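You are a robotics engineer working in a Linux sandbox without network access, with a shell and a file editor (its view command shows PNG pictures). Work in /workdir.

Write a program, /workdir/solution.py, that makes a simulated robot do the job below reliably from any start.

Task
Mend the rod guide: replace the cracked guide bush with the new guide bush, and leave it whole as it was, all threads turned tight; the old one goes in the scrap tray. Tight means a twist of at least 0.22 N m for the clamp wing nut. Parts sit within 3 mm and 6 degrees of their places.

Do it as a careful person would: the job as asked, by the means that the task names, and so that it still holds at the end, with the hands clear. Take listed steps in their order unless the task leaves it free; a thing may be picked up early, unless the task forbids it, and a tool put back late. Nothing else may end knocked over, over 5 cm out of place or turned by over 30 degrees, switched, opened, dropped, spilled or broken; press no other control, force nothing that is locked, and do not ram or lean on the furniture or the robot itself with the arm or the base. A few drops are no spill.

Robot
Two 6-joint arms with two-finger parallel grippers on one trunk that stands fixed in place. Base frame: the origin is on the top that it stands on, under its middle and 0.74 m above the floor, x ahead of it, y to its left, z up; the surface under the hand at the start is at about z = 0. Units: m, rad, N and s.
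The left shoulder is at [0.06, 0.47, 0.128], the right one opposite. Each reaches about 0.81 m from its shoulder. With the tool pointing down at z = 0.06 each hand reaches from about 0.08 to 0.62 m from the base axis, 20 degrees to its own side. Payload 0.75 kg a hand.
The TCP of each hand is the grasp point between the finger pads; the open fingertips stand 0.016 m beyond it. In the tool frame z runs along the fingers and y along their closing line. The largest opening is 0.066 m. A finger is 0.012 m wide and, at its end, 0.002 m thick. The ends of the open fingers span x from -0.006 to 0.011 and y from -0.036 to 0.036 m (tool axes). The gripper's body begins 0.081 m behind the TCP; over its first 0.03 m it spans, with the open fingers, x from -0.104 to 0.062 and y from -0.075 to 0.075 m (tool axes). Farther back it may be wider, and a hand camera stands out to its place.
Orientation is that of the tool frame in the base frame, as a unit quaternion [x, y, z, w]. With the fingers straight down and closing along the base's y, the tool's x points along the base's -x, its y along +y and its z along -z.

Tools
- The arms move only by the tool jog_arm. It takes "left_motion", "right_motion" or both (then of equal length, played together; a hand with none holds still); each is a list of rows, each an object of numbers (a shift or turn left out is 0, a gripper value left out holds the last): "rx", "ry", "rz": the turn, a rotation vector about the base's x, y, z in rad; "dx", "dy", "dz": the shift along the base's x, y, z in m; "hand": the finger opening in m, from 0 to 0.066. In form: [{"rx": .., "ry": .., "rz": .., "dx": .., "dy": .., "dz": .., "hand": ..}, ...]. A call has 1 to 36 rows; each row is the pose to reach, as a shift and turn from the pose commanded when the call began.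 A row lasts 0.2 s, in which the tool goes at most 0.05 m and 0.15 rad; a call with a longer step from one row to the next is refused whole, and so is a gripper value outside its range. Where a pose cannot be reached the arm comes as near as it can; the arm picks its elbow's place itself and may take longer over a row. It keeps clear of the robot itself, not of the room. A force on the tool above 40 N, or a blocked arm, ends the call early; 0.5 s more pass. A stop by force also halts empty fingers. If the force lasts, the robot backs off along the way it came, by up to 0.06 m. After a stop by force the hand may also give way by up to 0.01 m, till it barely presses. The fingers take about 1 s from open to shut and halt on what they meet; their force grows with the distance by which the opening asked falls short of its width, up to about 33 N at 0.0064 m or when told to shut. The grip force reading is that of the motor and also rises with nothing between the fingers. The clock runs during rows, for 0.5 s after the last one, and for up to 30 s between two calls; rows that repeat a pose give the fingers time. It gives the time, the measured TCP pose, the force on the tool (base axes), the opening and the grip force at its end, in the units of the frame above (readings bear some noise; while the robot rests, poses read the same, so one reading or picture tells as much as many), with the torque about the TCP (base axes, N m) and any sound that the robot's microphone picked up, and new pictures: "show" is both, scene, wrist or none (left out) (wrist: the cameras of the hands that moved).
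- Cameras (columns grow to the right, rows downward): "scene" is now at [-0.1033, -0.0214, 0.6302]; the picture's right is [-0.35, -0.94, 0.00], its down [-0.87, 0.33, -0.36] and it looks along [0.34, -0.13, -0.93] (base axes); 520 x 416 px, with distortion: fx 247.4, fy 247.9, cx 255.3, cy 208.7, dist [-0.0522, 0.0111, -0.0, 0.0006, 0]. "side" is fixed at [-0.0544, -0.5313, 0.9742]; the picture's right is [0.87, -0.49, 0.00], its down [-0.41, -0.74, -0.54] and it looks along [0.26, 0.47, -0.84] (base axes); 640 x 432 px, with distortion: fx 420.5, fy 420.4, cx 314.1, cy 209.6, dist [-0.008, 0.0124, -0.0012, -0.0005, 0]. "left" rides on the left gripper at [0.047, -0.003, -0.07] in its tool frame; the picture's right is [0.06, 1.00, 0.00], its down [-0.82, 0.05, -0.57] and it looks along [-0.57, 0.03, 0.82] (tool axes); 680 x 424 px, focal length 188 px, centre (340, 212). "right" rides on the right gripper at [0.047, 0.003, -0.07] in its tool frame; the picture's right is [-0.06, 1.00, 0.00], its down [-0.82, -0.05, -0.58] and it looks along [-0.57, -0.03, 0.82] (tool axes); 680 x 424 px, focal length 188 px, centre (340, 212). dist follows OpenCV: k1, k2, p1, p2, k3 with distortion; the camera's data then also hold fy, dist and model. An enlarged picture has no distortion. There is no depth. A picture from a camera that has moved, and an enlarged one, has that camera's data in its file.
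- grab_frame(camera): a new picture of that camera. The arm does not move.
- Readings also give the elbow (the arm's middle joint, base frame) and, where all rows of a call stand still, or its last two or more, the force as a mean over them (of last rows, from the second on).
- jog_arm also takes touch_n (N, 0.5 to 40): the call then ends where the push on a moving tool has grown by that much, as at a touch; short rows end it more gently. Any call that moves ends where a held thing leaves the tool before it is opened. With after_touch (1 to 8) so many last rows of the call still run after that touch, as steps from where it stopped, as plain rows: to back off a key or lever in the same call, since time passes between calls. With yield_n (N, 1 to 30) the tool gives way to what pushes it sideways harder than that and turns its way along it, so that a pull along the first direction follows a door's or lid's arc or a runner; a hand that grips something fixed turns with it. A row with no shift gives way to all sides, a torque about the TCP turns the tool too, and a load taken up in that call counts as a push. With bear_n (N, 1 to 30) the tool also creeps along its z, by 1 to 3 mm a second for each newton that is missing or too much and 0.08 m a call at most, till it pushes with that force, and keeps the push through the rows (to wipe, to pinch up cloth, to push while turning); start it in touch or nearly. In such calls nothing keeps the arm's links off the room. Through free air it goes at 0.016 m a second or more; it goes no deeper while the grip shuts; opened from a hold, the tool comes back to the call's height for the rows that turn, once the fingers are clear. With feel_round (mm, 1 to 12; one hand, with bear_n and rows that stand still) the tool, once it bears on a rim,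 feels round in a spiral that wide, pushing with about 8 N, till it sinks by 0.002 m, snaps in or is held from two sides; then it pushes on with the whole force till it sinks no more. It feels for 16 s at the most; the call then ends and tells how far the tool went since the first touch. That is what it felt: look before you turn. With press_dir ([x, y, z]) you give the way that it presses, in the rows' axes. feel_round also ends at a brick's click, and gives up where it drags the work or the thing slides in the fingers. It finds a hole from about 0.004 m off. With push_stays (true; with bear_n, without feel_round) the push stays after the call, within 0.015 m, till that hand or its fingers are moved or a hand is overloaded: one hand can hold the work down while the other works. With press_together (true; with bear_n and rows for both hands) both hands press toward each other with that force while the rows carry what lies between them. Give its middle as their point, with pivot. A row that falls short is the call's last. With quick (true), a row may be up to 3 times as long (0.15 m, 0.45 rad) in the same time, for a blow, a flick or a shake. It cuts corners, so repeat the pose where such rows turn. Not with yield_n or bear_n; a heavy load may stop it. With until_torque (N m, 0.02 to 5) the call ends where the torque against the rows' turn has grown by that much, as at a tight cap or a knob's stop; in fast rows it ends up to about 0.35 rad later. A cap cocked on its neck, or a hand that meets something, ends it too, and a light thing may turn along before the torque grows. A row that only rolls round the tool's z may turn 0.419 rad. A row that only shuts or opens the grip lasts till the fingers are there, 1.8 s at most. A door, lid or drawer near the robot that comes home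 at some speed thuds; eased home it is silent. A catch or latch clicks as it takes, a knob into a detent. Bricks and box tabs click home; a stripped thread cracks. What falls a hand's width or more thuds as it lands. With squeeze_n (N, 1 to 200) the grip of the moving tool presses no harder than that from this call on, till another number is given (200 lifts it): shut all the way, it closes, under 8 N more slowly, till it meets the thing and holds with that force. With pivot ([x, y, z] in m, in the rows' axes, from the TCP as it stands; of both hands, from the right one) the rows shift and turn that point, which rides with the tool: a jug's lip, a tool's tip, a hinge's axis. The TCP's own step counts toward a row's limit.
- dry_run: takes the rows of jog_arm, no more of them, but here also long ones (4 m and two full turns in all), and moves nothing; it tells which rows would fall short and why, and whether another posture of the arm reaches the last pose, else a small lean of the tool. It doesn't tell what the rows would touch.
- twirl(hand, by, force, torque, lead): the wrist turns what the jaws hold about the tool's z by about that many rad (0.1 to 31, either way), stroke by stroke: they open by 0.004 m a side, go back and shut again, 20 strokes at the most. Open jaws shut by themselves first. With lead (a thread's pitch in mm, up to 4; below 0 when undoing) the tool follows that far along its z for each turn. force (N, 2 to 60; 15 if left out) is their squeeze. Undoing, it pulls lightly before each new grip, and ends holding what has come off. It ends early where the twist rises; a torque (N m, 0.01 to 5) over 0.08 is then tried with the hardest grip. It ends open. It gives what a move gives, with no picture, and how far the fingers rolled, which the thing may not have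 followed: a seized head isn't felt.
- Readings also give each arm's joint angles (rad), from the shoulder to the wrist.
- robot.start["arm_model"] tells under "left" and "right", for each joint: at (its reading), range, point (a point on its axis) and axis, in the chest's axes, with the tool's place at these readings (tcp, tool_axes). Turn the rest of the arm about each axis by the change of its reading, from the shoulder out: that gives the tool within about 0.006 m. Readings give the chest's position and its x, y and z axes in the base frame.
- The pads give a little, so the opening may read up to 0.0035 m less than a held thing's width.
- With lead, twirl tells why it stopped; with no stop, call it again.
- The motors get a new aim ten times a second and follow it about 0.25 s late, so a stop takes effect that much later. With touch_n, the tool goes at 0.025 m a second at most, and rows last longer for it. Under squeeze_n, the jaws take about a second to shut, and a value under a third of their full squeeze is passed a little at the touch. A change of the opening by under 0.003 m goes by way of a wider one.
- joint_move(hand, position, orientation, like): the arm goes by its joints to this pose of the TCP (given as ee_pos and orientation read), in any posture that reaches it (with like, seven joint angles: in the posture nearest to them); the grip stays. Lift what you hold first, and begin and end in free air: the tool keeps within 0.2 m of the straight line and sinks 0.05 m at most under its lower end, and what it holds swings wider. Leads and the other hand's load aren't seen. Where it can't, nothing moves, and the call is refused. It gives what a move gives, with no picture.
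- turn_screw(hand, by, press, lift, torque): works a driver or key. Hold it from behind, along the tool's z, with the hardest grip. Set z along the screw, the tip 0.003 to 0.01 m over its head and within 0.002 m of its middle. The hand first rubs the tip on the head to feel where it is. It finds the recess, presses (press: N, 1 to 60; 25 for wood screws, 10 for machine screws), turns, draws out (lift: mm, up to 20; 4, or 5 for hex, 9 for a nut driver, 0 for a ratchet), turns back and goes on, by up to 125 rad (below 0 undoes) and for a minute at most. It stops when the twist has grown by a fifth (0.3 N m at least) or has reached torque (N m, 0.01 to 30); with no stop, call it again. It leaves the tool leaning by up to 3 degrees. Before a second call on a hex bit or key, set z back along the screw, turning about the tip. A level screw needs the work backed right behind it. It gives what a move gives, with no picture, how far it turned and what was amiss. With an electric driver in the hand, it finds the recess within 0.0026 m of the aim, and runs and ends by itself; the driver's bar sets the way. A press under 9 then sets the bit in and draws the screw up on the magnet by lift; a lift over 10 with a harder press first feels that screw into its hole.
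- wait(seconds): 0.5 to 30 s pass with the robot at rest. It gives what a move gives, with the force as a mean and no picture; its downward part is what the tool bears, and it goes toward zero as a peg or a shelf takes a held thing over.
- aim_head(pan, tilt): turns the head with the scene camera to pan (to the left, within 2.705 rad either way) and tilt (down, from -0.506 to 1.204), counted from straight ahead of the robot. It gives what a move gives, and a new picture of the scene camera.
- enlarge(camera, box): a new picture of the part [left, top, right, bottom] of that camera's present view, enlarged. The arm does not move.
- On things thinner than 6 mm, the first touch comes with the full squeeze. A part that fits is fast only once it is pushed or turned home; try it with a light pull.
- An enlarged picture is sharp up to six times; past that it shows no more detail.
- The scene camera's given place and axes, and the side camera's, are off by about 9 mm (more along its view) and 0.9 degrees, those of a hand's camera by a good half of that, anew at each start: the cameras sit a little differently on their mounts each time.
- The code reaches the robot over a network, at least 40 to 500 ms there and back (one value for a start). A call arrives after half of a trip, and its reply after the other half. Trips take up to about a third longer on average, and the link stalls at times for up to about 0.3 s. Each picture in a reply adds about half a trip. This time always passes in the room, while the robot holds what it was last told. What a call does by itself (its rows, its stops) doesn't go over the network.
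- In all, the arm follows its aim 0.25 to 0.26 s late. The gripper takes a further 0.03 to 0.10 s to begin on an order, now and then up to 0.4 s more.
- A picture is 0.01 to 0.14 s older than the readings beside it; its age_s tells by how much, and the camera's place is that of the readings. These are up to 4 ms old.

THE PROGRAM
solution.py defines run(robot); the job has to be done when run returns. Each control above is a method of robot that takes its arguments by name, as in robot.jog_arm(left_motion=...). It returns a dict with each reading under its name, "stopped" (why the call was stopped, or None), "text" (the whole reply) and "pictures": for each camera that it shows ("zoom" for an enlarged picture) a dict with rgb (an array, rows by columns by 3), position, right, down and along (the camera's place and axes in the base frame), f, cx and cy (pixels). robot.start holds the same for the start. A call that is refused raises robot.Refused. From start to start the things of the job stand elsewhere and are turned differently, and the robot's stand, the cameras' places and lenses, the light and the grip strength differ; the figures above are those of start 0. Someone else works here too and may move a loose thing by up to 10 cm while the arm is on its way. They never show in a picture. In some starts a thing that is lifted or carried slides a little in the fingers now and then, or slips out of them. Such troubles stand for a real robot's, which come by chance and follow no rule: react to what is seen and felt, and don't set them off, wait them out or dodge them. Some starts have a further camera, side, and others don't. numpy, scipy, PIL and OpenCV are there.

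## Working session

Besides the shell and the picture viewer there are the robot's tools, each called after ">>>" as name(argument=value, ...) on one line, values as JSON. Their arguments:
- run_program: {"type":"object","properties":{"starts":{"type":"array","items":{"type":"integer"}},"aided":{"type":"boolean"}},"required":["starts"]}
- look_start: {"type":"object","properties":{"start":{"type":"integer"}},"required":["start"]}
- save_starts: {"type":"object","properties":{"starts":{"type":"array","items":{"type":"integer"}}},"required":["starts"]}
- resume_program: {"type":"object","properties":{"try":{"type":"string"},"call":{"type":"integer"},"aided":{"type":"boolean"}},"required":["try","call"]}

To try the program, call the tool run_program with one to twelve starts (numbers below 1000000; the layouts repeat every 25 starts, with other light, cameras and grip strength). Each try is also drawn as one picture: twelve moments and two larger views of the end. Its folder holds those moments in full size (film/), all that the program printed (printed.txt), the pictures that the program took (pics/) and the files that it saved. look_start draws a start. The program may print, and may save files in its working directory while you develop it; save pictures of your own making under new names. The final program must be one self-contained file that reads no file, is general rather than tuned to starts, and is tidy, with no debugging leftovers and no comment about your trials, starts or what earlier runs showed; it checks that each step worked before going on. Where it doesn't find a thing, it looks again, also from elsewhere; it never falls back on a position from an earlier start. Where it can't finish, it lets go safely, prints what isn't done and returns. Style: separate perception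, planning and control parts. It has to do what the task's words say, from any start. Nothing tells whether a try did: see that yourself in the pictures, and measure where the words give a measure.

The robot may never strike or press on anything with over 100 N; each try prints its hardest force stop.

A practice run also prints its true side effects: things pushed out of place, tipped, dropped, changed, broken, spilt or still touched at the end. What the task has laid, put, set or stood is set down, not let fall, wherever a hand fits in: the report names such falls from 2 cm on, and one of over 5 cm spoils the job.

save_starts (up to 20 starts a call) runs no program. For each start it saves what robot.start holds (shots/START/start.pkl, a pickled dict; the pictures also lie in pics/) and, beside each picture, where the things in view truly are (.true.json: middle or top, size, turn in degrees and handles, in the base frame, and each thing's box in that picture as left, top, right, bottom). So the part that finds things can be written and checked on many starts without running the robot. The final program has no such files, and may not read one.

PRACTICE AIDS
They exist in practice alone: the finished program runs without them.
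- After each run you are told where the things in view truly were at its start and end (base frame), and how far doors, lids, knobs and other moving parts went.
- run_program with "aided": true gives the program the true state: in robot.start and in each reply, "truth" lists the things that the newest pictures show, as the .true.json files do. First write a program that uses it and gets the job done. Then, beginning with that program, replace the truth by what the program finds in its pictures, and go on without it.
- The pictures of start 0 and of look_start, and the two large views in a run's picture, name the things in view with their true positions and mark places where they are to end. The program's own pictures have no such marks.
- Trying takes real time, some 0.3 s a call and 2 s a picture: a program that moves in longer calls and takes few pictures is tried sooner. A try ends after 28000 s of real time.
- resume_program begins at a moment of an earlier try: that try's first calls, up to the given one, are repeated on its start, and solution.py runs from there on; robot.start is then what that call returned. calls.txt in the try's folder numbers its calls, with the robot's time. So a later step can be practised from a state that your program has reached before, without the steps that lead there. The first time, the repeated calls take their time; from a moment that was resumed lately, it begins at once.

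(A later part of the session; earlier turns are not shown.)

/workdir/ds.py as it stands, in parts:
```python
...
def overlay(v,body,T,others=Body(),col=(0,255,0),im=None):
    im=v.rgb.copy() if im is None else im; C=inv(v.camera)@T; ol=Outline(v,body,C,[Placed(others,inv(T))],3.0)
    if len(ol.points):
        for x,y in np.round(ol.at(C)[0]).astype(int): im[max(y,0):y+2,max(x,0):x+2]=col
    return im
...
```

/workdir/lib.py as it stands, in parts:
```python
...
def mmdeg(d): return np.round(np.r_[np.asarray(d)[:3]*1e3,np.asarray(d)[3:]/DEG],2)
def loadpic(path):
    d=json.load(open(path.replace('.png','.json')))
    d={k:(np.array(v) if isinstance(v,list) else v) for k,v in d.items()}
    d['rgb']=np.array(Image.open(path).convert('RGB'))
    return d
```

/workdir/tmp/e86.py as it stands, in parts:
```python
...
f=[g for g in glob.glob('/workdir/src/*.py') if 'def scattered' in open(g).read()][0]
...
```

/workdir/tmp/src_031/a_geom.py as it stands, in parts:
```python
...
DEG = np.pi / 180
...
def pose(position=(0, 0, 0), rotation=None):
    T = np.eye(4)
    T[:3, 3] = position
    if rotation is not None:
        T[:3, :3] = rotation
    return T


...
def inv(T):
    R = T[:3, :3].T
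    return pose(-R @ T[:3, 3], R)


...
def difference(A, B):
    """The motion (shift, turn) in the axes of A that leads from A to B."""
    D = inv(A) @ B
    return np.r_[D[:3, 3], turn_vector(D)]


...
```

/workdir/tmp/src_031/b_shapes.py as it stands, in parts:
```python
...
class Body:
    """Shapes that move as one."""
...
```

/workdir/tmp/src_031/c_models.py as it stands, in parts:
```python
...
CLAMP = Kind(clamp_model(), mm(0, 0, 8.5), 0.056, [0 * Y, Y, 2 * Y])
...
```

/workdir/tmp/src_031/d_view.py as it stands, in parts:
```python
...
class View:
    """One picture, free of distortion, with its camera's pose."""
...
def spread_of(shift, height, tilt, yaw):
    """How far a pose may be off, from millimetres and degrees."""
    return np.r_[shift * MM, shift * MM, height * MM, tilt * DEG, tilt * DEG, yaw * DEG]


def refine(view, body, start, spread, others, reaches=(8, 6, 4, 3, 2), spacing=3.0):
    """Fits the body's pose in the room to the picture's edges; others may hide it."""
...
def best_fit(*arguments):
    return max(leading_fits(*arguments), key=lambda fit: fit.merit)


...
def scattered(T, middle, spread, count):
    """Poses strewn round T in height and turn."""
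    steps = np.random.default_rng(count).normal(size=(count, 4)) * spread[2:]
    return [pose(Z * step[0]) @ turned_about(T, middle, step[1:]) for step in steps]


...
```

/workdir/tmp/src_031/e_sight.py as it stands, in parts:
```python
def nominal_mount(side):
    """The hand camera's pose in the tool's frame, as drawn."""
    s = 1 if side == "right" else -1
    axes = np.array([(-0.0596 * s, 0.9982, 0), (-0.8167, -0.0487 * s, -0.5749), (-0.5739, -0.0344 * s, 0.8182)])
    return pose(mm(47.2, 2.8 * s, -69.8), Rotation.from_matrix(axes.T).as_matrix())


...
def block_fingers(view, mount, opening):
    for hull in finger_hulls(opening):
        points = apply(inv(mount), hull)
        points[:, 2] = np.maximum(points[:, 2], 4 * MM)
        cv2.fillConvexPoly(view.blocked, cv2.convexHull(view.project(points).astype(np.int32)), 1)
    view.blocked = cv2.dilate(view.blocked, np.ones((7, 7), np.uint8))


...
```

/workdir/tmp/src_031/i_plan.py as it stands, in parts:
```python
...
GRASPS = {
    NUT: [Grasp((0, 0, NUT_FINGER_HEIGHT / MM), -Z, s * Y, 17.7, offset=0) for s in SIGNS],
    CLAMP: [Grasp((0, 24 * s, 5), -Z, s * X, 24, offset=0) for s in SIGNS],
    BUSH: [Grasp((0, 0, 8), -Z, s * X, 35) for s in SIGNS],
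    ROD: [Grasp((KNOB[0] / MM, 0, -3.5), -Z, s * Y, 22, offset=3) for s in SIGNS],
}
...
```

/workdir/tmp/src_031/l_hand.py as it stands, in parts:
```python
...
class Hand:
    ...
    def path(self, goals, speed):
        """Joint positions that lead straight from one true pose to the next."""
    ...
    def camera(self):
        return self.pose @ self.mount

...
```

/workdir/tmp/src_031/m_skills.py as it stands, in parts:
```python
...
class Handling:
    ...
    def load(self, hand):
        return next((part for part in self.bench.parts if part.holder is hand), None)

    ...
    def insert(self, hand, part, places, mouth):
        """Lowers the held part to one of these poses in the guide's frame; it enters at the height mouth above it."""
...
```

```bash
cd /workdir && cp tmp/final_031.py solution.py; cat src/d_view.py; cat lib.py; cat runs/031_start24/pics/344_zoom.json | head -c 600
```

```text
# ----------------------------------------------------------------------------
# Perception: pictures, and fitting a body's edges to them
# ----------------------------------------------------------------------------

class View:
    """One picture, free of distortion, with its camera's pose."""

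    def __init__(self, picture):
        rgb = np.ascontiguousarray(picture["rgb"])
        self.f, self.centre = float(picture["f"]), np.array([picture["cx"], picture["cy"]]) - 0.5
        if picture.get("dist") is not None:
            cx, cy = self.centre
            given = np.array([[self.f, 0, cx], [0, picture.get("fy", self.f), cy], [0, 0, 1]])
            wanted = np.array([[self.f, 0, cx], [0, self.f, cy], [0, 0, 1]])
            rgb = cv2.undistort(rgb, given, np.asarray(picture["dist"], float), None, wanted)
        axes = np.column_stack([picture["right"], picture["down"], picture["along"]])
        self.camera = pose(picture["position"], Rotation.from_matrix(axes).as_matrix())
        self.rgb = rgb
        self.size = np.array(rgb.shape[1::-1])
        self.smooth = cv2.GaussianBlur(rgb.astype(np.float32), (0, 0), 0.6)
        self.blocked = np.zeros(rgb.shape[:2], np.uint8)
        self._slopes = {}

    def project(self, points):
        points = np.asarray(points, float)
        return points[..., :2] / np.maximum(points[..., 2:], 1e-4) * self.f + self.centre

    def rays(self, pixels):
        flat = (np.asarray(pixels, float) - self.centre) / self.f
        return np.concatenate([flat, np.ones(flat.shape[:-1] + (1,))], axis=-1)

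    def pixels(self, points):
        """Where points of the room show."""
        return self.project(apply(inv(self.camera), points))

    def on_level(self, pixel, height):
        """Where a pixel's ray meets a level plane."""
        ray = self.camera[:3, :3] @ self.rays(pixel)
        return self.camera[:3, 3] + ray * (height - self.camera[2, 3]) / min(ray[2], -1e-6)

    def scale(self, point):
        """Pixels per metre at a point of the room."""
        return self.f / max(apply(inv(self.camera), point)[2], 0.02)

    def overlooks(self, point):
        """Whether a point of the room shows, and from well above."""
        return bool(self.free(self.pixels(point))) and unit(self.camera[:3, 3] - point)[2] > 0.57

    def coarseness(self, point):
        """By how many pixels an edge at a point of the room may miss that of a model."""
        return float(np.clip(0.25 * MM * self.scale(point), 1, 2))

    def frame(self, camera, point, radius):
        """The box to enlarge so that a ball round this point fills it, with the camera at that pose."""
        point = apply(inv(camera), point)
        half = self.size / 2 * np.clip(2 * radius * self.f / max(point[2], 0.02) / self.size[1], 0.2, 1)
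        middle = np.clip(self.project(point), half, self.size - half)
        return [int(round(v)) for v in (*(middle - half), *(middle + half))]

    def sample(self, image, pixels):
        pixels = np.asarray(pixels, np.float32)
        return cv2.remap(image, pixels[..., 0], pixels[..., 1], cv2.INTER_LINEAR,
                         borderMode=cv2.BORDER_REPLICATE)

    def tones(self, pixels):
        """The logarithms of the brightness at these pixels, and of their red and blue against it."""
        logs = np.log(self.sample(self.smooth, np.clip(pixels, -10, 5000)) + 8)
        return logs[..., 1], logs[..., 0] - logs[..., 1], logs[..., 2] - logs[..., 1]

    def free(self, pixels, margin=3):
        inside = ((pixels >= margin) & (pixels < self.size - 1 - margin)).all(-1)
        at = np.clip(np.round(pixels), 0, self.size - 1).astype(int)
        return inside & (self.blocked[at[..., 1], at[..., 0]] == 0)

    def edge_maps(self, blur):
        """For eight directions of the edge's normal, how near each pixel is to such an edge."""
        if blur not in self._slopes:
            image = cv2.GaussianBlur(self.smooth, (0, 0), 0.8)
            gx, gy = cv2.Sobel(image, -1, 1, 0) / 8, cv2.Sobel(image, -1, 0, 1) / 8
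            xx, yy, xy = (gx * gx).sum(2), (gy * gy).sum(2), (gx * gy).sum(2)
            direction = 0.5 * np.arctan2(2 * xy, xx - yy)
            strength = np.sqrt(xx + yy) / (6 + 0.06 * image.mean(2))
            strength = np.clip(2 * strength - 0.5, 0, 1) * (self.blocked == 0)
            disc = cv2.getStructuringElement(cv2.MORPH_ELLIPSE, (2 * (blur // 2) + 1,) * 2)
            maps = []
            for k in range(8):
                near = np.exp(-(wrap(direction - k * np.pi / 8, np.pi) / 0.33) ** 2)
                spread = cv2.dilate((strength * near).astype(np.float32), disc)
                maps.append(cv2.GaussianBlur(spread, (0, 0), 0.4 * blur + 0.3))
            self._slopes[blur] = np.array(maps)
        return self._slopes[blur]


class Outline:
    """The edge points of a body that a view shows, with the body at pose T in the camera's axes."""

    def __init__(self, view, body, T, others=(), spacing=4.0):
        eye = inv(T)[:3, 3]
        step = max(spacing * norm(eye) / view.f, 0.5 * MM)
        points, tangents = body.edges(eye, step)
        keep = (np.abs((unit(points - eye) * tangents).sum(1)) < 0.93) & ~body.hides(eye, points)
        self.view, self.points, self.tangents = view, points[keep], tangents[keep]
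        self.unhindered = len(self.points)
        self.keep((apply(T, self.points)[:, 2] > 0.015) & view.free(view.project(apply(T, self.points))))
        for shape in others:
            self.keep(~shape.hides(eye, self.points))

    def keep(self, chosen):
        self.points, self.tangents = self.points[chosen], self.tangents[chosen]

    def at(self, T):
        """Pixels of the points and the edges' normals there."""
        pixels = self.view.project(apply(T, self.points))
        along = unit(self.view.project(apply(T, self.points + 1e-4 * self.tangents)) - pixels)
        return pixels, np.column_stack([-along[:, 1], along[:, 0]])

    def best_shift(self, T, reach, stride, blur):
        """The shift in pixels under which the outline finds most evidence, and that evidence."""
        pixels, normals = self.at(T)
        bins = np.round(np.arctan2(normals[:, 1], normals[:, 0]) * 8 / np.pi).astype(int) % 8
        steps = np.arange(-(reach // stride), reach // stride + 1) * stride
        at = np.round(pixels).astype(int)
        columns = np.clip(at[:, 0, None, None] + steps[None, None, :], 0, self.view.size[0] - 1)
        rows = np.clip(at[:, 1, None, None] + steps[None, :, None], 0, self.view.size[1] - 1)
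        evidence = self.view.edge_maps(blur)[bins[:, None, None], rows, columns].mean(0)
        row, column = np.unravel_index(evidence.argmax(), evidence.shape)
        return np.array([steps[column], steps[row]], float), float(evidence.max())

    def search(self, T, reach):
        """Looks along each normal for an edge: its pixel, the normal and a weight (0 if none)."""
        view = self.view
        pixels, normals = self.at(T)
        offsets = np.arange(-reach - 1.5, reach + 1.6, 0.5)
        line = pixels[:, None] + offsets[None, :, None] * normals[:, None]
        along = np.column_stack([normals[:, 1], -normals[:, 0]])[:, None]
        profile = sum(view.sample(view.smooth, line + k * along) for k in (-1.5, 0, 1.5)) / 3
        slope = np.linalg.norm(profile[:, 2:] - profile[:, :-2], axis=2)
        left, middle, right = slope[:, :-2], slope[:, 1:-1], slope[:, 2:]
        strength = middle / (5 + 0.05 * profile[:, 2:-2].mean(2))
        peak = (middle > left) & (middle >= right) & (strength > 0.45) & view.free(line[:, 2:-2], 1)
        offsets = offsets[2:-2]
        merit = peak * np.minimum(strength, 2.5) * np.exp(-0.5 * (offsets / (0.7 * reach)) ** 2)
        rows, best = np.arange(len(pixels)), merit.argmax(1)
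        a, b, c = left[rows, best], middle[rows, best], right[rows, best]
        found = offsets[best] + 0.25 * (a - c) / np.minimum(a - 2 * b + c, -1e-6) * peak[rows, best]
        weight = peak[rows, best] * np.minimum(strength[rows, best] / 1.5, 1)
        return pixels + found[:, None] * normals, normals, weight

    def misfit(self, T, targets, normals):
        """Distances from the found edges in pixels, and their change with a small motion of the body."""
        q = apply(T, self.points)
        residual = ((self.view.project(q) - targets) * normals).sum(1)
        gradient = np.column_stack([normals, -(normals * q[:, :2]).sum(1) / q[:, 2]]) * self.view.f / q[:, 2:]
        gradient = gradient @ T[:3, :3]
        return residual, np.hstack([gradient, np.cross(self.points, gradient)])


class Fit:
    """Result of fitting: the body's pose, the share and count of edge points met, and how sure the pose is."""

    def __init__(self, T, share=0.0, count=0, information=None):
        self.T, self.share, self.count = T, share, count
        self.merit = share * count / (count + 8)
        self.information = np.zeros((6, 6)) if information is None else information


def spread_of(shift, height, tilt, yaw):
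    """How far a pose may be off, from millimetres and degrees."""
    return np.r_[shift * MM, shift * MM, height * MM, tilt * DEG, tilt * DEG, yaw * DEG]


def refine(view, body, start, spread, others, reaches=(8, 6, 4, 3, 2), spacing=3.0):
    """Fits the body's pose in the room to the picture's edges; others may hide it."""
    turned = np.kron(np.eye(2), start[:3, :3])
    stiffness = turned.T @ np.diag(1 / spread ** 2) @ turned
    T = prior = inv(view.camera) @ start
    coarseness = view.coarseness(start[:3, 3])
    for reach in np.array(reaches) * coarseness:
        outline = Outline(view, body, T, [Placed(others, inv(view.camera @ T))], spacing)
        if len(outline.points) < 12:
            return Fit(start)
        targets, normals, weight = outline.search(T, reach)
        for scale in (0.6 * reach, 0.4 * reach, 0.25 * reach):
            residual, jacobian = outline.misfit(T, targets, normals)
            w = weight / (1 + (residual / scale) ** 2) ** 2 / max(1.0, 0.5 * reach) ** 2
            information = jacobian.T @ (w[:, None] * jacobian)
            pull = jacobian.T @ (w * residual) + stiffness @ difference(prior, T)
            T = T @ nudge(-np.linalg.solve(information + stiffness, pull))
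    met = (weight > 0) & (np.abs(outline.misfit(T, targets, normals)[0]) < coarseness)
    return Fit(view.camera @ T, float(met.mean()), int(met.sum()), information)


def proof(view, body, T, others):
    """How well a picture bears out a body at pose T, from 0 to 1.

    Clutter lends an outline edges in one or two directions, so they have to be met in all of them, and
    little of the outline may be hidden.
    """
    seen, coarseness = inv(view.camera) @ T, view.coarseness(T[:3, 3])
    outline = Outline(view, body, seen, [Placed(others, inv(T))], 3.0)
    if len(outline.points) < 40:
        return 0.0
    targets, normals, weight = outline.search(seen, 2 * coarseness)
    across, along = (np.linalg.norm(np.subtract(*view.sample(view.smooth, [targets + way, targets - way])), axis=1)
                     for way in (1.5 * normals, normals[:, ::-1] * (1.5, -1.5)))
    met = (weight > 0) & (np.abs(outline.misfit(seen, targets, normals)[0]) < coarseness) & (along < 0.3 * across)
    directions = np.cos(np.arctan2(normals[:, 1:], normals[:, :1]) - np.arange(8) * np.pi / 8) ** 16
    shares = (met @ directions + met.mean() + 1e-3) / (directions.sum(0) + 1)
    return float(np.exp(np.log(shares).mean()) * np.sqrt(len(met) / outline.unhindered))


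def slid_home(view, body, middle, trials, reach):
    """Slides each trial pose level, by up to this reach, to where its outline suits best. The best come first."""
    scale, ranked = view.scale(apply(trials[0], middle)), []
    blur, pixels = int(np.clip(1.2 * MM * scale, 5, 11)), int(np.ceil(reach * scale))
    for trial in trials:
        centre, T = apply(trial, middle), inv(view.camera) @ trial
        outline = Outline(view, body, T, spacing=blur + 1)
        if len(outline.points) > 15:
            shift, evidence = outline.best_shift(T, pixels, max(blur // 2, 2 + pixels // 35), blur)
            slid = pose(view.on_level(view.pixels(centre) + shift, centre[2]) - centre) @ trial
            ranked.append((evidence * (1 - 1 / np.sqrt(len(outline.points))), slid))
    return [trial for _, trial in sorted(ranked, key=lambda pair: -pair[0])]


def leading_fits(view, body, middle, trials, reach, spread, others, count=6):
    """Refines the trial poses that suit the picture best."""
    return [refine(view, body, trial, spread, others, (10, 7, 5, 4, 3, 2), 4.0)
            for trial in slid_home(view, body, middle, trials, reach)[:count]] or [Fit(trials[0])]


def best_fit(*arguments):
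    return max(leading_fits(*arguments), key=lambda fit: fit.merit)


def turned_about(T, point, vector):
    """Pose T turned about a point of its own, by a rotation vector in the room's axes."""
    centre, R = apply(T, point), turn(vector)
    return pose(centre - R @ centre, R) @ T


def depth_reversed(view, T, middle):
    """The pose at which a body that is its own mirror image in y has the same silhouette, near and far exchanged."""
    ray = unit(apply(T, middle) - view.camera[:3, 3])
    rotation = (np.eye(3) - 2 * np.outer(ray, ray)) @ T[:3, :3] * (1, -1, 1)
    return pose(apply(T, middle) - rotation @ middle, rotation)


def scattered(T, middle, spread, count):
    """Poses strewn round T in height and turn."""
    steps = np.random.default_rng(count).normal(size=(count, 4)) * spread[2:]
    return [pose(Z * step[0]) @ turned_about(T, middle, step[1:]) for step in steps]


def wide_fit(view, body, middle, T, spread, others):
    """Fits a body that may be far off pose T, by rounds of trials that close in on the best fit so far."""
    best = Fit(T)
    for share, reach, count in ((1, 2.7, 200), (0.5, 0.7, 70), (0.3, 0.4, 30)):
        trials = [best.T] + scattered(best.T, middle, share * spread, count)
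        fits = leading_fits(view, body, middle, trials, reach * spread[0], spread_of(10, 10, 3.5, 3.5), others, 8)
        best = max([best, *fits], key=lambda fit: fit.merit)
    return best
import glob, pickle, json
exec(''.join(open(f).read() for f in sorted(glob.glob('/workdir/src/[a-y]_*.py'))))
from PIL import Image
def note(*a,**k): pass
def mmdeg(d): return np.round(np.r_[np.asarray(d)[:3]*1e3,np.asarray(d)[3:]/DEG],2)
def loadpic(path):
    d=json.load(open(path.replace('.png','.json')))
    d={k:(np.array(v) if isinstance(v,list) else v) for k,v in d.items()}
    d['rgb']=np.array(Image.open(path).convert('RGB'))
    return d
{"position": [0.1494, -0.0379, 0.1724], "right": [-0.5413, 0.836, -0.0903], "down": [0.6517, 0.4849, 0.5832], "along": [0.5313, 0.2568, -0.8073], "f": 309.5, "cx": 329.3, "cy": 178.2, "age_s": 0.041}
```

```bash
cd /workdir && for d in runs/027_* runs/028_* runs/030_* runs/032_*; do echo -n "$(basename $d) "; awk '/===== 8/{f=1} /===== 9/{f=0} f' $d/log.txt | grep -E "held clamp| feed " | tail -n +3 | sed -E 's/^[0-9]+ held clamp //; s/\] [0-9.]+$/]/; s/^[0-9]+ feed ([-0-9.]+).*/F\1/' | tr '\n' ' ' | cut -c1-260; echo; done
```

```text
027_start175 
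027_start176 [-0.47 1.8 -2.26 0.01 2.49 -0.22] [-0.6 1.83 -2.37 -0 2.87 -0.27] F31.8 [-0.51 1.94 -2.23 0.32 2.91 -0.36] [-0.52 1.84 -2.17 0.25 2.91 -0.36] F0.2 

027_start177 [0.08 -2.02 -0.43 0.88 0.11 0.33] [0.08 -2.06 -0.44 0.84 0.1 0.3] F33.3 [0.09 -2.02 -0.35 0.87 -0.11 0.17] [0.05 -2.05 -0.39 0.84 -0.01 0.18] F0.2 

027_start178 [-1.02 2.29 -3.1 -1.1 2.84 0.35] [-1.22 1.98 -2.51 -1.46 3.07 0.09] F2.2 

027_start179 
027_start180 [0.13 0.64 -2.29 -0.8 0.38 -0.54] [0.34 0.7 -2.34 -0.7 -0.33 -0.5] F0.0 

027_start181 [0.35 -0.66 -1.57 1.73 -1.22 0.14] [0.22 -0.95 -1.98 1.33 -1 0.26] F0.0 

027_start182 [0.55 -2.94 -2.64 0.73 -1.61 0.28] [0.4 -2.89 -2.47 0.85 -0.98 0.3] F0.7 

027_start183 [0.17 4.23 -3.85 0.07 -0.3 0.19] [0.14 4.17 -3.83 -0 -0.15 0.2] F-1.7 

027_start184 [0.12 -0.84 -2.66 1.53 0.04 0.26] [0.22 -0.73 -2.39 1.83 -0.31 0.25] F0.3 

027_start185 [-0.39 1.31 -1.85 -0.55 1.42 -0.04] [-0.03 1.33 -1.95 -0.57 -0.12 -0.03] F-0.2 

027_start186 [0.36 2.15 -1.96 -0.38 -1.35 0.18] [0.23 2.06 -2 -0.53 -0.78 0.14] F-0.5 

028_start12 
028_start13 [0.35 1.26 -1.47 -0.85 -0.81 -0.44] [0.21 1.3 -1.56 -0.87 -0.13 -0.48] F-0.3 

028_start14 [0.1 -1.3 -1.99 0.73 -0.4 0.07] [0.16 -1.07 -1.69 1.04 -0.56 0.05] F33.6 [0.01 -1.21 -1.93 0.87 -0.03 0.06] [0.02 -1.1 -1.73 1.02 -0.13 0.03] F0.9 

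028_start15 [-0.19 0.52 -2.1 -1.3 -0.15 0.37] [-0.2 0.52 -2.11 -1.29 -0.14 0.33] F0.3 

028_start16 [0.3 3.13 -3.46 -0.22 -0.77 0.15] [0.19 3.01 -3.31 -0.41 -0.4 0.07] F-0.1 

028_start17 [-0.1 1.28 -2.44 -1.03 -0.28 0.55] [-0.25 1.23 -2.38 -1.1 0.36 0.52] F0.1 

028_start18 
028_start19 [0.2 0.56 -1.31 -0.96 -0.44 -0.02] [0.13 0.69 -1.64 -0.95 -0.05 -0.16] F0.3 

028_start20 [-0.11 -1.31 -3.17 1.86 -0.08 -0.28] [-0.26 -1.27 -3.1 1.94 0.39 -0.29] F1.0 

028_start21 [-0.05 -2.34 -2.3 1.3 -1.26 -0.6] [-0.07 -2.38 -2.36 1.26 -1.23 -0.56] F-0.1 

028_start22 [0.01 2.21 -2.71 -1.26 -0.21 0] [0.02 2.42 -3.1 -1.1 0.31 -0.06] F0.0 

028_start23 
030_start37 [0.04 1.72 -2.63 -1.46 -1.09 0.33] [0.14 1.83 -2.8 -1.39 -1.09 0.21] F0.3 

030_start43 [0.07 6.46 -4.49 -1.22 0.42 -0.24] [-0.07 1.99 -2.25 -0.88 1.06 -0.29] F0.8 

030_start45 [-0.81 1.33 -1.57 -0.7 3.88 -0.5] [-0.82 1.67 -2.72 -0.62 3.9 -0.43] F0.4 

030_start48 [-0.01 0.47 -3.08 -1.34 -0.7 0.36] [0.2 0.56 -3.29 -1.24 -1.17 0.4] F0.4 

030_start62 [0.15 2.94 -3.35 -0.59 -1.19 0.25] [-0.13 2.8 -3.18 -0.74 -0.31 0.28] F0.2 

030_start68 [0.52 0.41 -1.02 -0.98 -1.12 -0.39] [-0.36 0.41 -1.12 -1.04 2.33 -0.47] F0.8 

030_start70 [-0.45 0.71 -1.84 -0.34 0.53 0.59] [-0.27 0.68 -1.98 -0.39 -0 0.52] F0.3 

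030_start73 
032_start24 [1.74 2.57 -3.75 -0.57 -5.58 -0.55] [1.03 2.06 -2.96 -0.6 -2.04 -0.94] F-0.3 

032_start49 [0.25 1.12 -1.21 -0.62 -0.81 -0.27] [0.37 1.13 -1.19 -0.59 -1.12 -0.38] F-0.1 
```

```bash
cd /workdir && cat > tmp/q1.py <<'E'
import sys; sys.path.insert(0,'/workdir')
from lib import *
np.set_printoptions(linewidth=200,suppress=True,precision=2)
d='runs/031_start24/pics/'
fs=sorted(glob.glob(d+'*.png'),key=lambda f:int(f.split('/')[-1].split('_')[0]))
print([f.split('/')[-1] for f in fs[4:14]])
ref=None
for n in (342,344,358,360,373,375,410,412,420,422,428,430,439,441,476,478,489,491,503,505,516,518,556,558,566,568,574,576,776,778,788,790,805,807,817,819,857,859,871,873):
    V=View(loadpic(d+f'{n}_zoom.png')); T=V.camera@inv(nominal_mount('right'))
    if ref is None: ref=T
    print(n,mmdeg(difference(ref,T)))
E
python3 tmp/q1.py; grep -n "def difference" -B1 -A8 src/a_geom.py; grep -n "def nudge" -A5 src/a_geom.py
```

```text
['002_left.png', '004_left.png', '005_left.png', '006_zoom.png', '009_right.png', '010_right.png', '011_right.png', '013_zoom.png', '014_scene.png', '015_zoom.png']
342 [0. 0. 0. 0. 0. 0.]
344 [-1.11  1.16  5.33 -0.14 -0.27 -0.08]
358 [-0.82  0.54  2.53  0.13 -0.02 -0.05]
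360 [-1.98  0.72  6.8   0.01 -0.57 -0.17]
373 [ 0.86  0.23  2.19  0.33 -0.19 -0.27]
375 [ 0.72  0.35  7.25  0.29 -0.27 -0.29]
410 [-3.26 -1.19 -9.12 -8.92  0.6   0.41]
412 [-5.43 -0.88  7.39 -8.79 -1.7   0.59]
420 [ 4.06 -2.4  -2.45 -8.56 -2.75  0.64]
422 [ 2.69 -2.18  3.42 -8.29 -3.25  0.55]
428 [ 4.22 -2.2  -0.47 -8.22 -2.98  0.64]
430 [ 3.9  -2.02  2.71 -8.2  -3.12  0.63]
439 [ 2.88 -2.03 -2.98 -8.41 -3.42  0.76]
441 [ 4.13 -2.23  3.36 -8.27 -3.08  0.76]
476 [-3.03 -3.08 -9.77 -8.71  0.33  0.56]
478 [-3.93 -2.2   4.33 -7.76  0.09  0.16]
489 [-1.77 -1.33  1.25  0.18 -0.57 -0.17]
491 [-0.88  0.05  5.63  0.22 -0.57 -0.18]
503 [-0.17 -0.01  1.68  0.27 -0.36 -0.21]
505 [-1.63  1.72  5.49 -0.27 -1.01 -0.27]
516 [-1.63  0.72  2.54  0.07 -0.85 -0.23]
518 [-2.37  0.32  5.64  0.05 -1.27 -0.15]
556 [-2.97 -2.23 -8.05 -8.28  0.57  0.69]
558 [ 0.12  0.67  5.55 -8.69 -0.49  0.78]
566 [ 2.42 -1.91  0.26 -8.11 -0.49  1.07]
568 [ 2.08 -0.86  6.33 -8.09 -2.2   0.78]
574 [ 2.86 -1.58 -1.49 -8.07 -1.91  0.98]
576 [ 3.28  0.1   7.34 -8.21 -3.56  1.04]
776 [ -0.56  -1.74 -10.08  -7.93   0.6    0.56]
778 [-2.81 -0.81  4.83 -7.49  0.5   0.18]
788 [-2.87 -0.2   1.2  -0.54 -0.21  0.63]
790 [-3.59  0.49  6.44 -0.33 -0.23  0.23]
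805 [-1.26 -0.34  1.   -0.17 -0.18  0.28]
807 [-2.92 -1.32  6.76  0.05 -0.93  0.28]
817 [-1.08 -0.89  3.09  0.2  -1.03  0.16]
819 [-2.17  0.71  9.7   0.1  -2.07  0.24]
857 [-1.34 -3.02 -9.56 -7.65  0.47  0.72]
859 [-1.06 -1.09  3.96 -5.54  0.48  0.75]
871 [-3.92  1.25  8.79 -4.9   0.18  0.86]
873 [ 95.62  -1.89  56.49  -6.7   -3.64 -52.52]
54-
55:def difference(A, B):
56-    """The motion (shift, turn) in the axes of A that leads from A to B."""
57-    D = inv(A) @ B
58-    return np.r_[D[:3, 3], turn_vector(D)]
59-
60-
61-def unit(v):
62-    v = np.asarray(v, float)
63-    return v / np.maximum(np.linalg.norm(v, axis=-1, keepdims=True), 1e-12)
50:def nudge(step):
51-    """Small motion (shift, turn) as a pose."""
52-    return pose(step[:3], turn(step[3:]))
53-
54-
55-def difference(A, B):
```

```bash
cd /workdir && cat > tmp/q2.py <<'E'
import sys; sys.path.insert(0,'/workdir')
from lib import *
np.set_printoptions(linewidth=200,suppress=True,precision=2)
d='runs/031_start24/pics/'
L=pickle.load(open('runs/032_start24/log.pkl','rb'))
ref=View(loadpic(d+'342_zoom.png')).camera@inv(nominal_mount('right'))
for i in (268,270,272,279,283,287):
    r=L[i][2]; T=pose(r['right_ee_pos'],Rotation.from_quat(r['right_orientation']).as_matrix()); print(i,L[i][0],mmdeg(difference(ref,T)))
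J=pickle.load(open('runs/032_start24/cp_7.pkl','rb')); print(J.keys() if isinstance(J,dict) else J)
E
python3 tmp/q2.py; ls runs/031_start24/pics | grep png | sort -n | awk -F_ '$1>300 && $1<345' | tr '\n' ' '; cat build.py; grep -n "def freeze" -A25 devlib.py 2>/dev/null || ls
```

```text
301_right.png 302_right.png 303_right.png 304_right.png 305_right.png 307_right.png 308_zoom.png 309_right.png 310_zoom.png 312_right.png 313_zoom.png 321_zoom.png 322_right.png 323_zoom.png 324_right.png 325_zoom.png 341_right.png 342_zoom.png 343_right.png 344_zoom.png """build.py            -> final solution.py;  build.py dev.py [runs/NNN_startK/cp_name.pkl] -> dev build (optionally resumed)"""
import glob,sys,re,os,base64,pickle,zlib
text=''.join(open(f).read() for f in sorted(glob.glob('/workdir/src/[a-z]_*.py')))
if len(sys.argv)>1:
    blob=open(sys.argv[2],'rb').read() if len(sys.argv)>2 else None
    if blob: print('resume at call',pickle.loads(blob)['call'])
    text+=f'\nimport base64,zlib\nBLOB={base64.b64encode(zlib.compress(blob)) if blob else None!r}\n'+open('/workdir/dev_common.py').read()+open(sys.argv[1]).read()
else: text=re.sub(r'(?m)^ *note\(.*\n','',text)
open('/workdir/solution.py','w').write(text.rstrip()+'\n')
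compile(text,'solution.py','exec')
ana.py
ana2.py
ana3.py
ana4.py
ana5.py
ana6.py
ana7.py
ana8.py
ana9.py
build.py
bundle.py
calib_finger.py
calib_model.py
chk.py
col.py
dev1.py
dev2.py
dev3.py
dev_common.py
drops.py
ds.py
ed.py
errmodel.py
fake.py
gauge.py
hist.py
lib.py
logview.py
mont.py
nutfit.py
offline.py
pics
rec.sh
rect.py
replay.py
runs
shots
solution.py
src
start0
tl.sh
tmp
tsurvey.pyTraceback (most recent call last):
  File "/workdir/tmp/q2.py", line 8, in <module>
    r=L[i][2]; T=pose(r['right_ee_pos'],Rotation.from_quat(r['right_orientation']).as_matrix()); print(i,L[i][0],mmdeg(difference(ref,T)))
                      ~^^^^^^^^^^^^^^^^
KeyError: 'right_ee_pos'
```

```bash
cd /workdir && cat dev_common.py; cat ds.py; python3 -c "
import pickle
L=pickle.load(open('runs/032_start24/log.pkl','rb')); print(len(L)); print(L[0][0],L[279][0],list(L[279][2].keys()))
F=pickle.load(open('runs/032_start24/fits.pkl','rb')); print(len(F),type(F[0]),F[0].keys() if isinstance(F[0],dict) else [type(x) for x in F[0]])" 2>&1 | tail -3
```

```text
import pickle, time
np.set_printoptions(linewidth=200, suppress=True)
class Rec:
    def __init__(s, robot):
        s._r=robot; s.start=robot.start; s.Refused=robot.Refused; s.log=[('start',{},robot.start)]; REC[0]=s
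    def __getattr__(s, name):
        f=getattr(s._r,name)
        def call(**k):
            r=f(**k); s.log.append((name,k,{**r,'pictures':{c:{a:(b if a!='rgb' else None) for a,b in p.items()} for c,p in r.get('pictures',{}).items()}})); return r
        return call
    def save(s):
        import zlib
        pickle.dump(s.log,open('log.pkl','wb')); pickle.dump(KEPT,open('fits.pkl','wb'))
def mmdeg(d): return np.round(np.r_[np.asarray(d)[:3]*1e3,np.asarray(d)[3:]/DEG],2)
def truth(r,name): return [t for t in r['truth'] if t['name']==name]
LOGF=open('log.txt','w')
def say(*a): print(*a,file=LOGF,flush=True)
def err(h,goal):
    T=h.pose; return mmdeg(np.r_[apply(T,Z*FINGER_END)-apply(goal,Z*FINGER_END),turn_vector(T@inv(goal))])
def ft(h): return h.arm.reading('contact_force'),h.arm.reading('torque'),h.opening,h.arm.reading('gripper_force')
PICS=True; COUNT=[0]
KEPT=[]
def keep_record(n,a,pic,keep):
    b,part,extra=keep; v=pic[0]; KN={id(globals()[k]):k for k in('BASE','TRAY','ROD','BUSH','OLD_BUSH','CLAMP','NUT')}
    state=[(p.name,KN[id(p.kind)],p.pose if p.holder and (p.holder is not b.guide or b.guide.holder) else None,p.as_built,type(p.holder).__name__,p.lost) for p in b.parts]
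    KEPT.append(dict(call=n,what=a[0],camera=v.camera.copy(),blocked=zlib.compress(np.packbits(v.blocked>0).tobytes()),state=state,index=b.parts.index(part),extra=extra,
        T=pic[2].T,share=pic[2].share,count=pic[2].count,truth=REC[0].log[-1][2].get('truth')))
def note(*a,pic=None,keep=None):
    n=len(REC[0].log)-1+BASECALL[0]
    say(n,*[str(x).replace('array','') if not isinstance(x,np.ndarray) else '['+' '.join(f'{v:g}' for v in np.round(x,2))+']' for x in a])
    if keep: keep_record(n,a,pic,keep)
    if pic and PICS:
        v,b,fit,o=pic; COUNT[0]+=1; T=inv(v.camera)@fit.T
        im=v.rgb.copy(); ol=Outline(v,b,T,[Placed(o,inv(fit.T))],3.0)
        if len(ol.points):
            for x,y in np.round(ol.at(T)[0]).astype(int): im[max(y,0):y+1,max(x,0):x+1]=(0,255,0)
        cv2.imwrite(f'f{n:03d}_{COUNT[0]}.jpg',im[...,::-1],[1,92])
REC=[None]; BASECALL=[0]
def freeze(job):
    import copy
    names={id(Table):'table',id(job.bench.guide):'guide',id(job.left):'left',id(job.right):'right',id(None):None}
    d={'parts':[{**{k:v for k,v in vars(p).items() if k not in('kind','grasp')},'holder':names[id(p.holder)]} for p in job.bench.parts]}
    for h in (job.left,job.right):
        d[h.side]=({k:v for k,v in vars(h.arm).items() if k not in('link','chain')},{k:v for k,v in vars(h.bearings).items() if k!='chain'},h.mount)
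    d['room']={k:(v.astype(np.float16) if v.dtype!=bool else v) for k,v in vars(job.room).items() if k!='bench'}
    d['call']=len(REC[0].log)-1+BASECALL[0]; d['start']={k:v for k,v in START[0].items() if k not in('pictures','truth')}
    return copy.deepcopy(d)
def thaw(d,job):
    b=job.bench; H={'table':Table,'guide':b.guide,'left':job.left,'right':job.right,None:None}
    for p,v in zip(b.parts,d['parts']): vars(p).update(v); p.holder=H[v['holder']]
    for h in (job.left,job.right):
        a,be,h.mount=d[h.side]; vars(h.arm).update(a); vars(h.bearings).update(be)
    vars(job.room).update({k:(v.astype(float) if v.dtype!=bool else v) for k,v in d['room'].items()}); BASECALL[0]=d['call']
START=[None]
def begin(robot):
    robot=Rec(robot); d=pickle.loads(zlib.decompress(base64.b64decode(BLOB))) if BLOB else None
    now=robot.start
    if d:
        pics={s:robot._r.grab_frame(camera=s)['pictures'][s] for s in('left','right')}
        robot.start={**d['start'],**{k:v for k,v in now.items() if k not in('truth','arm_model')},'pictures':pics}
    START[0]=d['start'] if d else now
    link=Link(robot); job=Job(link)
    if d: thaw(d,job); BASECALL[0]+=2
    return robot,link,job,d['next'] if d else 0
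def truthline(link,job):
    G=job.bench.guide.pose; tr=link.readings.get('truth',[]); g=[t for t in tr if t['name']=='rod guide']
    if g: G=flat_pose(*g[0]['centre'][:2],0,g[0]['yaw']*DEG)
    return [(t['name'][:9],*np.round(apply(inv(G),t['centre'])*1e3).astype(int).tolist(),round(wrap(t['yaw']*DEG-heading(G[:3,0]))/DEG),t['tilt']) for t in tr if 'tilt' in t and any(w in t['name'] for w in('bush','shift','nut'))]
from lib import *
import zlib,os,functools
np.set_printoptions(linewidth=200,suppress=True,precision=2)
WORD={'NUT':'nut','CLAMP':'bush clamp','BUSH':'new guide','OLD_BUSH':'cracked','TRAY':'tray','ROD':'shift','BASE':'rod guide'}
@functools.cache
def picfiles(run):
    L=pickle.load(open(f'runs/{run}/log.pkl','rb')); files=[f for f in sorted(glob.glob(f'runs/{run}/pics/*.png'),key=lambda f:int(os.path.basename(f).split('_')[0])) if not os.path.basename(f).startswith('000_')]
    out={}; k=0
    for i,(n,a,r) in enumerate(L[1:],1):
        for c in r.get('pictures',{}): assert files[k].endswith(c+'.png'); out[i]=files[k]; k+=1
    return out
def records(pattern):
    out=[]
    for f in sorted(glob.glob(f'runs/{pattern}/fits.pkl')):
        run=f.split('/')[1]; F=picfiles(run)
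        out+=[dict(r,run=run,file=F[r['call']],kind=r['state'][r['index']][1],id=f"{run[:3]}_{run[9:]}:{r['call']}") for r in pickle.load(open(f,'rb'))]
    return out
def restore(r):
    v=View(loadpic(r['file'])); v.camera=r['camera'].copy(); v.blocked=np.unpackbits(np.frombuffer(zlib.decompress(r['blocked']),np.uint8))[:v.blocked.size].reshape(v.blocked.shape)
    b=Bench()
    for p,(name,kind,T,built,h,lost) in zip(b.parts,r['state']):
        p.holder,p.T,p.as_built,p.lost=(None,None,False,False) if T is None else (Table,T,built,lost)
    return v,b,b.parts[r['index']]
def trues(r):
    """true middles (in the program's frame) and tilts of things of the record's kind"""
    tr=r['truth'] or []; g=[t for t in tr if t['name']=='rod guide']; G=r['state'][0][2]
    if not g or G is None: g=[t for t in start_truth(r['run']) if t['name']=='rod guide']
    F=np.eye(4) if G is None else G@inv(flat_pose(*g[0]['centre'][:2],0,g[0]['yaw']*DEG))
    return [(apply(F,t['centre']),t['tilt']) for t in tr if WORD[r['kind']] in t['name'] and 'tilt' in t]
@functools.cache
def start_truth(run): return pickle.load(open(f'runs/{run}/log.pkl','rb'))[0][2]['truth']
def overlay(v,body,T,others=Body(),col=(0,255,0),im=None):
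    im=v.rgb.copy() if im is None else im; C=inv(v.camera)@T; ol=Outline(v,body,C,[Placed(others,inv(T))],3.0)
    if len(ol.points):
        for x,y in np.round(ol.at(C)[0]).astype(int): im[max(y,0):y+2,max(x,0):x+2]=col
    return im
def sheet(ims,out,cols=3,scale=.8,labels=None):
    ims=[cv2.resize(cv2.copyMakeBorder(i,0,max(0,424-i.shape[0]),0,max(0,680-i.shape[1]),0)[:424,:680],None,fx=scale,fy=scale,interpolation=cv2.INTER_AREA) for i in ims]
    for i,l in zip(ims,labels or []): cv2.putText(i,str(l),(3,12),0,.45,(255,255,0),1)
    ims+=[ims[0]*0]*(-len(ims)%cols)
    cv2.imwrite(out,np.vstack([np.hstack(ims[i:i+cols]) for i in range(0,len(ims),cols)])[...,::-1])
293
start jog_arm ['stopped', 'text', 'time_s', 'left_ee_pos', 'left_orientation', 'left_contact_force', 'left_torque', 'left_width', 'left_gripper_force', 'left_joint angles', 'left_elbow', 'right_ee_pos', 'right_orientation', 'right_contact_force', 'right_torque', 'right_width', 'right_gripper_force', 'right_joint angles', 'right_elbow', "right joints allow a turn about the tool's z of", 'chest position', 'chest axes', 'head pan, tilt', 'truth', 'pictures']
53 <class 'dict'> dict_keys(['call', 'what', 'camera', 'blocked', 'state', 'index', 'extra', 'T', 'share', 'count', 'truth'])
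```

```bash
cd /workdir && cat > tmp/q2.py <<'E'
import sys; sys.path.insert(0,'/workdir')
from ds import *
d='runs/031_start24/pics/'
L=pickle.load(open('runs/032_start24/log.pkl','rb'))
ref=View(loadpic(d+'342_zoom.png')).camera@inv(nominal_mount('right'))
for i in (269,271,279,283,287):
    r=L[i][2]; T=pose(r['right_ee_pos'],Rotation.from_quat(r['right_orientation']).as_matrix()); print(i,L[i][0],mmdeg(difference(ref,T)))
J=pickle.load(open('runs/032_start24/cp_7.pkl','rb')); mount=J['right'][2]; print('mount',mmdeg(difference(nominal_mount('right'),mount)))
g=GRASPS[CLAMP][0]; N=inv(g.T); T=N; ims=[]; labs=[]
for n in (321,323,325,342,344,358,360,373,375,0,408,410,412,420,422,428,430,439,441,0,474,476,478,489,491,503,505):
    if n==0: T=N; print(); continue
    V=View(loadpic(d+f'{n}_zoom.png')); V.camera=mount; block_fingers(V,mount,0.0232)
    spread=spread_of(2,2.5,5,4)
    fit=refine(V,CLAMP.body,T,spread,Body()); w=None
    if fit.share<.8:
        wide=best_fit(V,CLAMP.body,CLAMP.middle,[T]+scattered(T,CLAMP.middle,1.5*spread,80),3*spread[0],spread,Body()); w=round(wide.share,2)
        if wide.share>fit.share+.04: fit=wide
    f0=refine(V,CLAMP.body,N,np.r_[spread[:3],.7*DEG,5*DEG,1*DEG],Body())
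    print(n,round(fit.share,2),w,mmdeg(difference(N,fit.T)),'  tight',round(f0.share,2),mmdeg(difference(N,f0.T))); T=fit.T
    if n in(323,344,410,412): ims+=[overlay(V,CLAMP.body,fit.T)[:300,190:470],overlay(V,CLAMP.body,f0.T)[:300,190:470]]
cv2.imwrite('tmp/m.png',cv2.resize(np.vstack([np.hstack(ims[0::2]),np.hstack(ims[1::2])]),None,fx=1.4,fy=1.4)[...,::-1])
E
python3 tmp/q2.py
```

```text
269 jog_arm [ 0.11 -0.8  -8.65 -8.54  0.7  -0.1 ]
271 jog_arm [ -3.03  -1.6    5.19 -13.18   0.16   0.45]
279 jog_arm [-1.37 -3.    3.71 -9.56  0.12 -0.1 ]
283 jog_arm [-1.66 -0.67 23.38 -9.77  0.04 -0.21]
287 jog_arm [-1.84  1.   43.11 -9.7  -0.16  0.02]
mount [-0.7  -1.22  4.53 -0.26 -0.47  0.4 ]
321 0.82 None [ 0.08  2.52 -2.25 -0.03 -0.09  0.04]   tight 0.83 [ 0.07  2.52 -2.25 -0.03 -0.05  0.04]
323 0.73 0.0 [ 0.37  1.9  -1.71 -0.46 -0.31 -0.45]   tight 0.75 [ 0.29  1.86 -1.69 -0.47 -0.   -0.45]
325 0.66 0.0 [ 0.76  2.38 -2.18 -0.42 -1.98 -0.35]   tight 0.74 [ 0.29  1.91 -1.73 -0.45 -0.14 -0.42]
342 0.81 None [-0.01  3.18 -3.13  0.49  1.   -0.11]   tight 0.83 [ 0.2   3.08 -2.96  0.39  0.24 -0.14]
344 0.8 0.0 [-0.44  3.13 -3.12  0.35  2.52 -0.15]   tight 0.82 [ 0.19  3.09 -2.98  0.39  0.26 -0.12]
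358 0.79 0.0 [-0.72  3.08 -3.09  0.19  3.67 -0.21]   tight 0.82 [ 0.22  3.07 -2.97  0.35  0.25 -0.19]
360 0.8 None [-0.79  3.03 -3.05  0.14  3.87 -0.22]   tight 0.84 [ 0.2   3.05 -2.96  0.34  0.22 -0.15]
373 0.76 0.0 [-1.55  2.83 -2.7  -0.09  6.83 -0.24]   tight 0.78 [ 0.16  3.09 -2.91  0.41  0.27 -0.07]
375 0.78 0.0 [-1.82  2.02 -2.29 -1.01  7.89 -0.35]   tight 0.83 [ 0.21  3.07 -2.9   0.39  0.23 -0.15]

408 0.81 None [ 0.36  0.82 -2.9   0.19 -1.19 -0.1 ]   tight 0.79 [ 0.11  0.81 -2.93  0.14 -0.22 -0.11]
410 0.75 0.0 [ 0.59 -0.28 -3.57 -2.42 -1.26 -0.52]   tight 0.78 [ 0.31 -0.29 -3.57 -2.37 -0.2  -0.54]
412 0.64 0.0 [ 1.15 -0.02 -4.08 -2.64 -4.83  0.08]   tight 0.72 [-0.05  0.45 -4.45 -2.22  0.05 -0.13]
420 0.78 0.0 [ 2.22 -0.02 -4.39 -2.94 -8.37  0.06]   tight 0.8 [ 0.31 -0.33 -3.61 -2.5  -0.14 -0.51]
422 0.77 0.0 [  2.9   -0.12  -4.2   -3.17 -10.98   0.17]   tight 0.7 [ 0.21 -0.23 -3.75 -2.44  0.   -0.48]
428 0.76 0.0 [  2.94  -0.09  -4.24  -3.15 -11.11   0.2 ]   tight 0.76 [ 0.27 -0.28 -3.74 -2.51 -0.12 -0.48]
430 0.76 0.0 [  2.93  -0.12  -4.19  -3.2  -11.1    0.2 ]   tight 0.72 [ 0.22 -0.27 -3.79 -2.51 -0.03 -0.46]
439 0.75 0.0 [  2.95  -0.1   -4.3   -3.18 -11.16   0.22]   tight 0.79 [ 0.31 -0.34 -3.68 -2.63 -0.22 -0.48]
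441 0.76 0.0 [  2.94  -0.13  -4.26  -3.28 -11.14   0.24]   tight 0.8 [ 0.29 -0.33 -3.7  -2.63 -0.14 -0.49]

474 0.77 0.0 [ 0.25  1.44 -3.36 -0.19 -0.96  0.1 ]   tight 0.76 [ 0.07  1.47 -3.39 -0.17 -0.27  0.09]
476 0.68 0.0 [ 0.99  1.22 -3.25 -0.67 -3.19 -0.32]   tight 0.76 [ 0.21  1.05 -3.07 -0.56 -0.16 -0.38]
478 0.77 0.0 [ 2.    1.4  -3.94 -0.97 -7.77  0.07]   tight 0.62 [-0.2   1.5  -3.62 -0.57  0.06  0.09]
489 0.75 0.0 [  2.87   1.41  -3.82  -1.21 -10.07  -0.19]   tight 0.81 [ 0.21  2.17 -4.14  0.04  0.22 -0.28]
491 0.77 0.0 [  3.07   1.41  -3.73  -1.18 -10.86  -0.12]   tight 0.81 [ 0.23  2.28 -4.27  0.18  0.26 -0.23]
503 0.76 0.0 [  3.09   1.41  -3.8   -1.34 -10.9   -0.1 ]   tight 0.81 [ 0.23  2.21 -4.26 -0.04  0.3  -0.24]
505 0.76 0.0 [  3.08   1.24  -3.71  -1.56 -10.89  -0.12]   tight 0.82 [ 0.21  2.19 -4.25 -0.07  0.33 -0.23]
```

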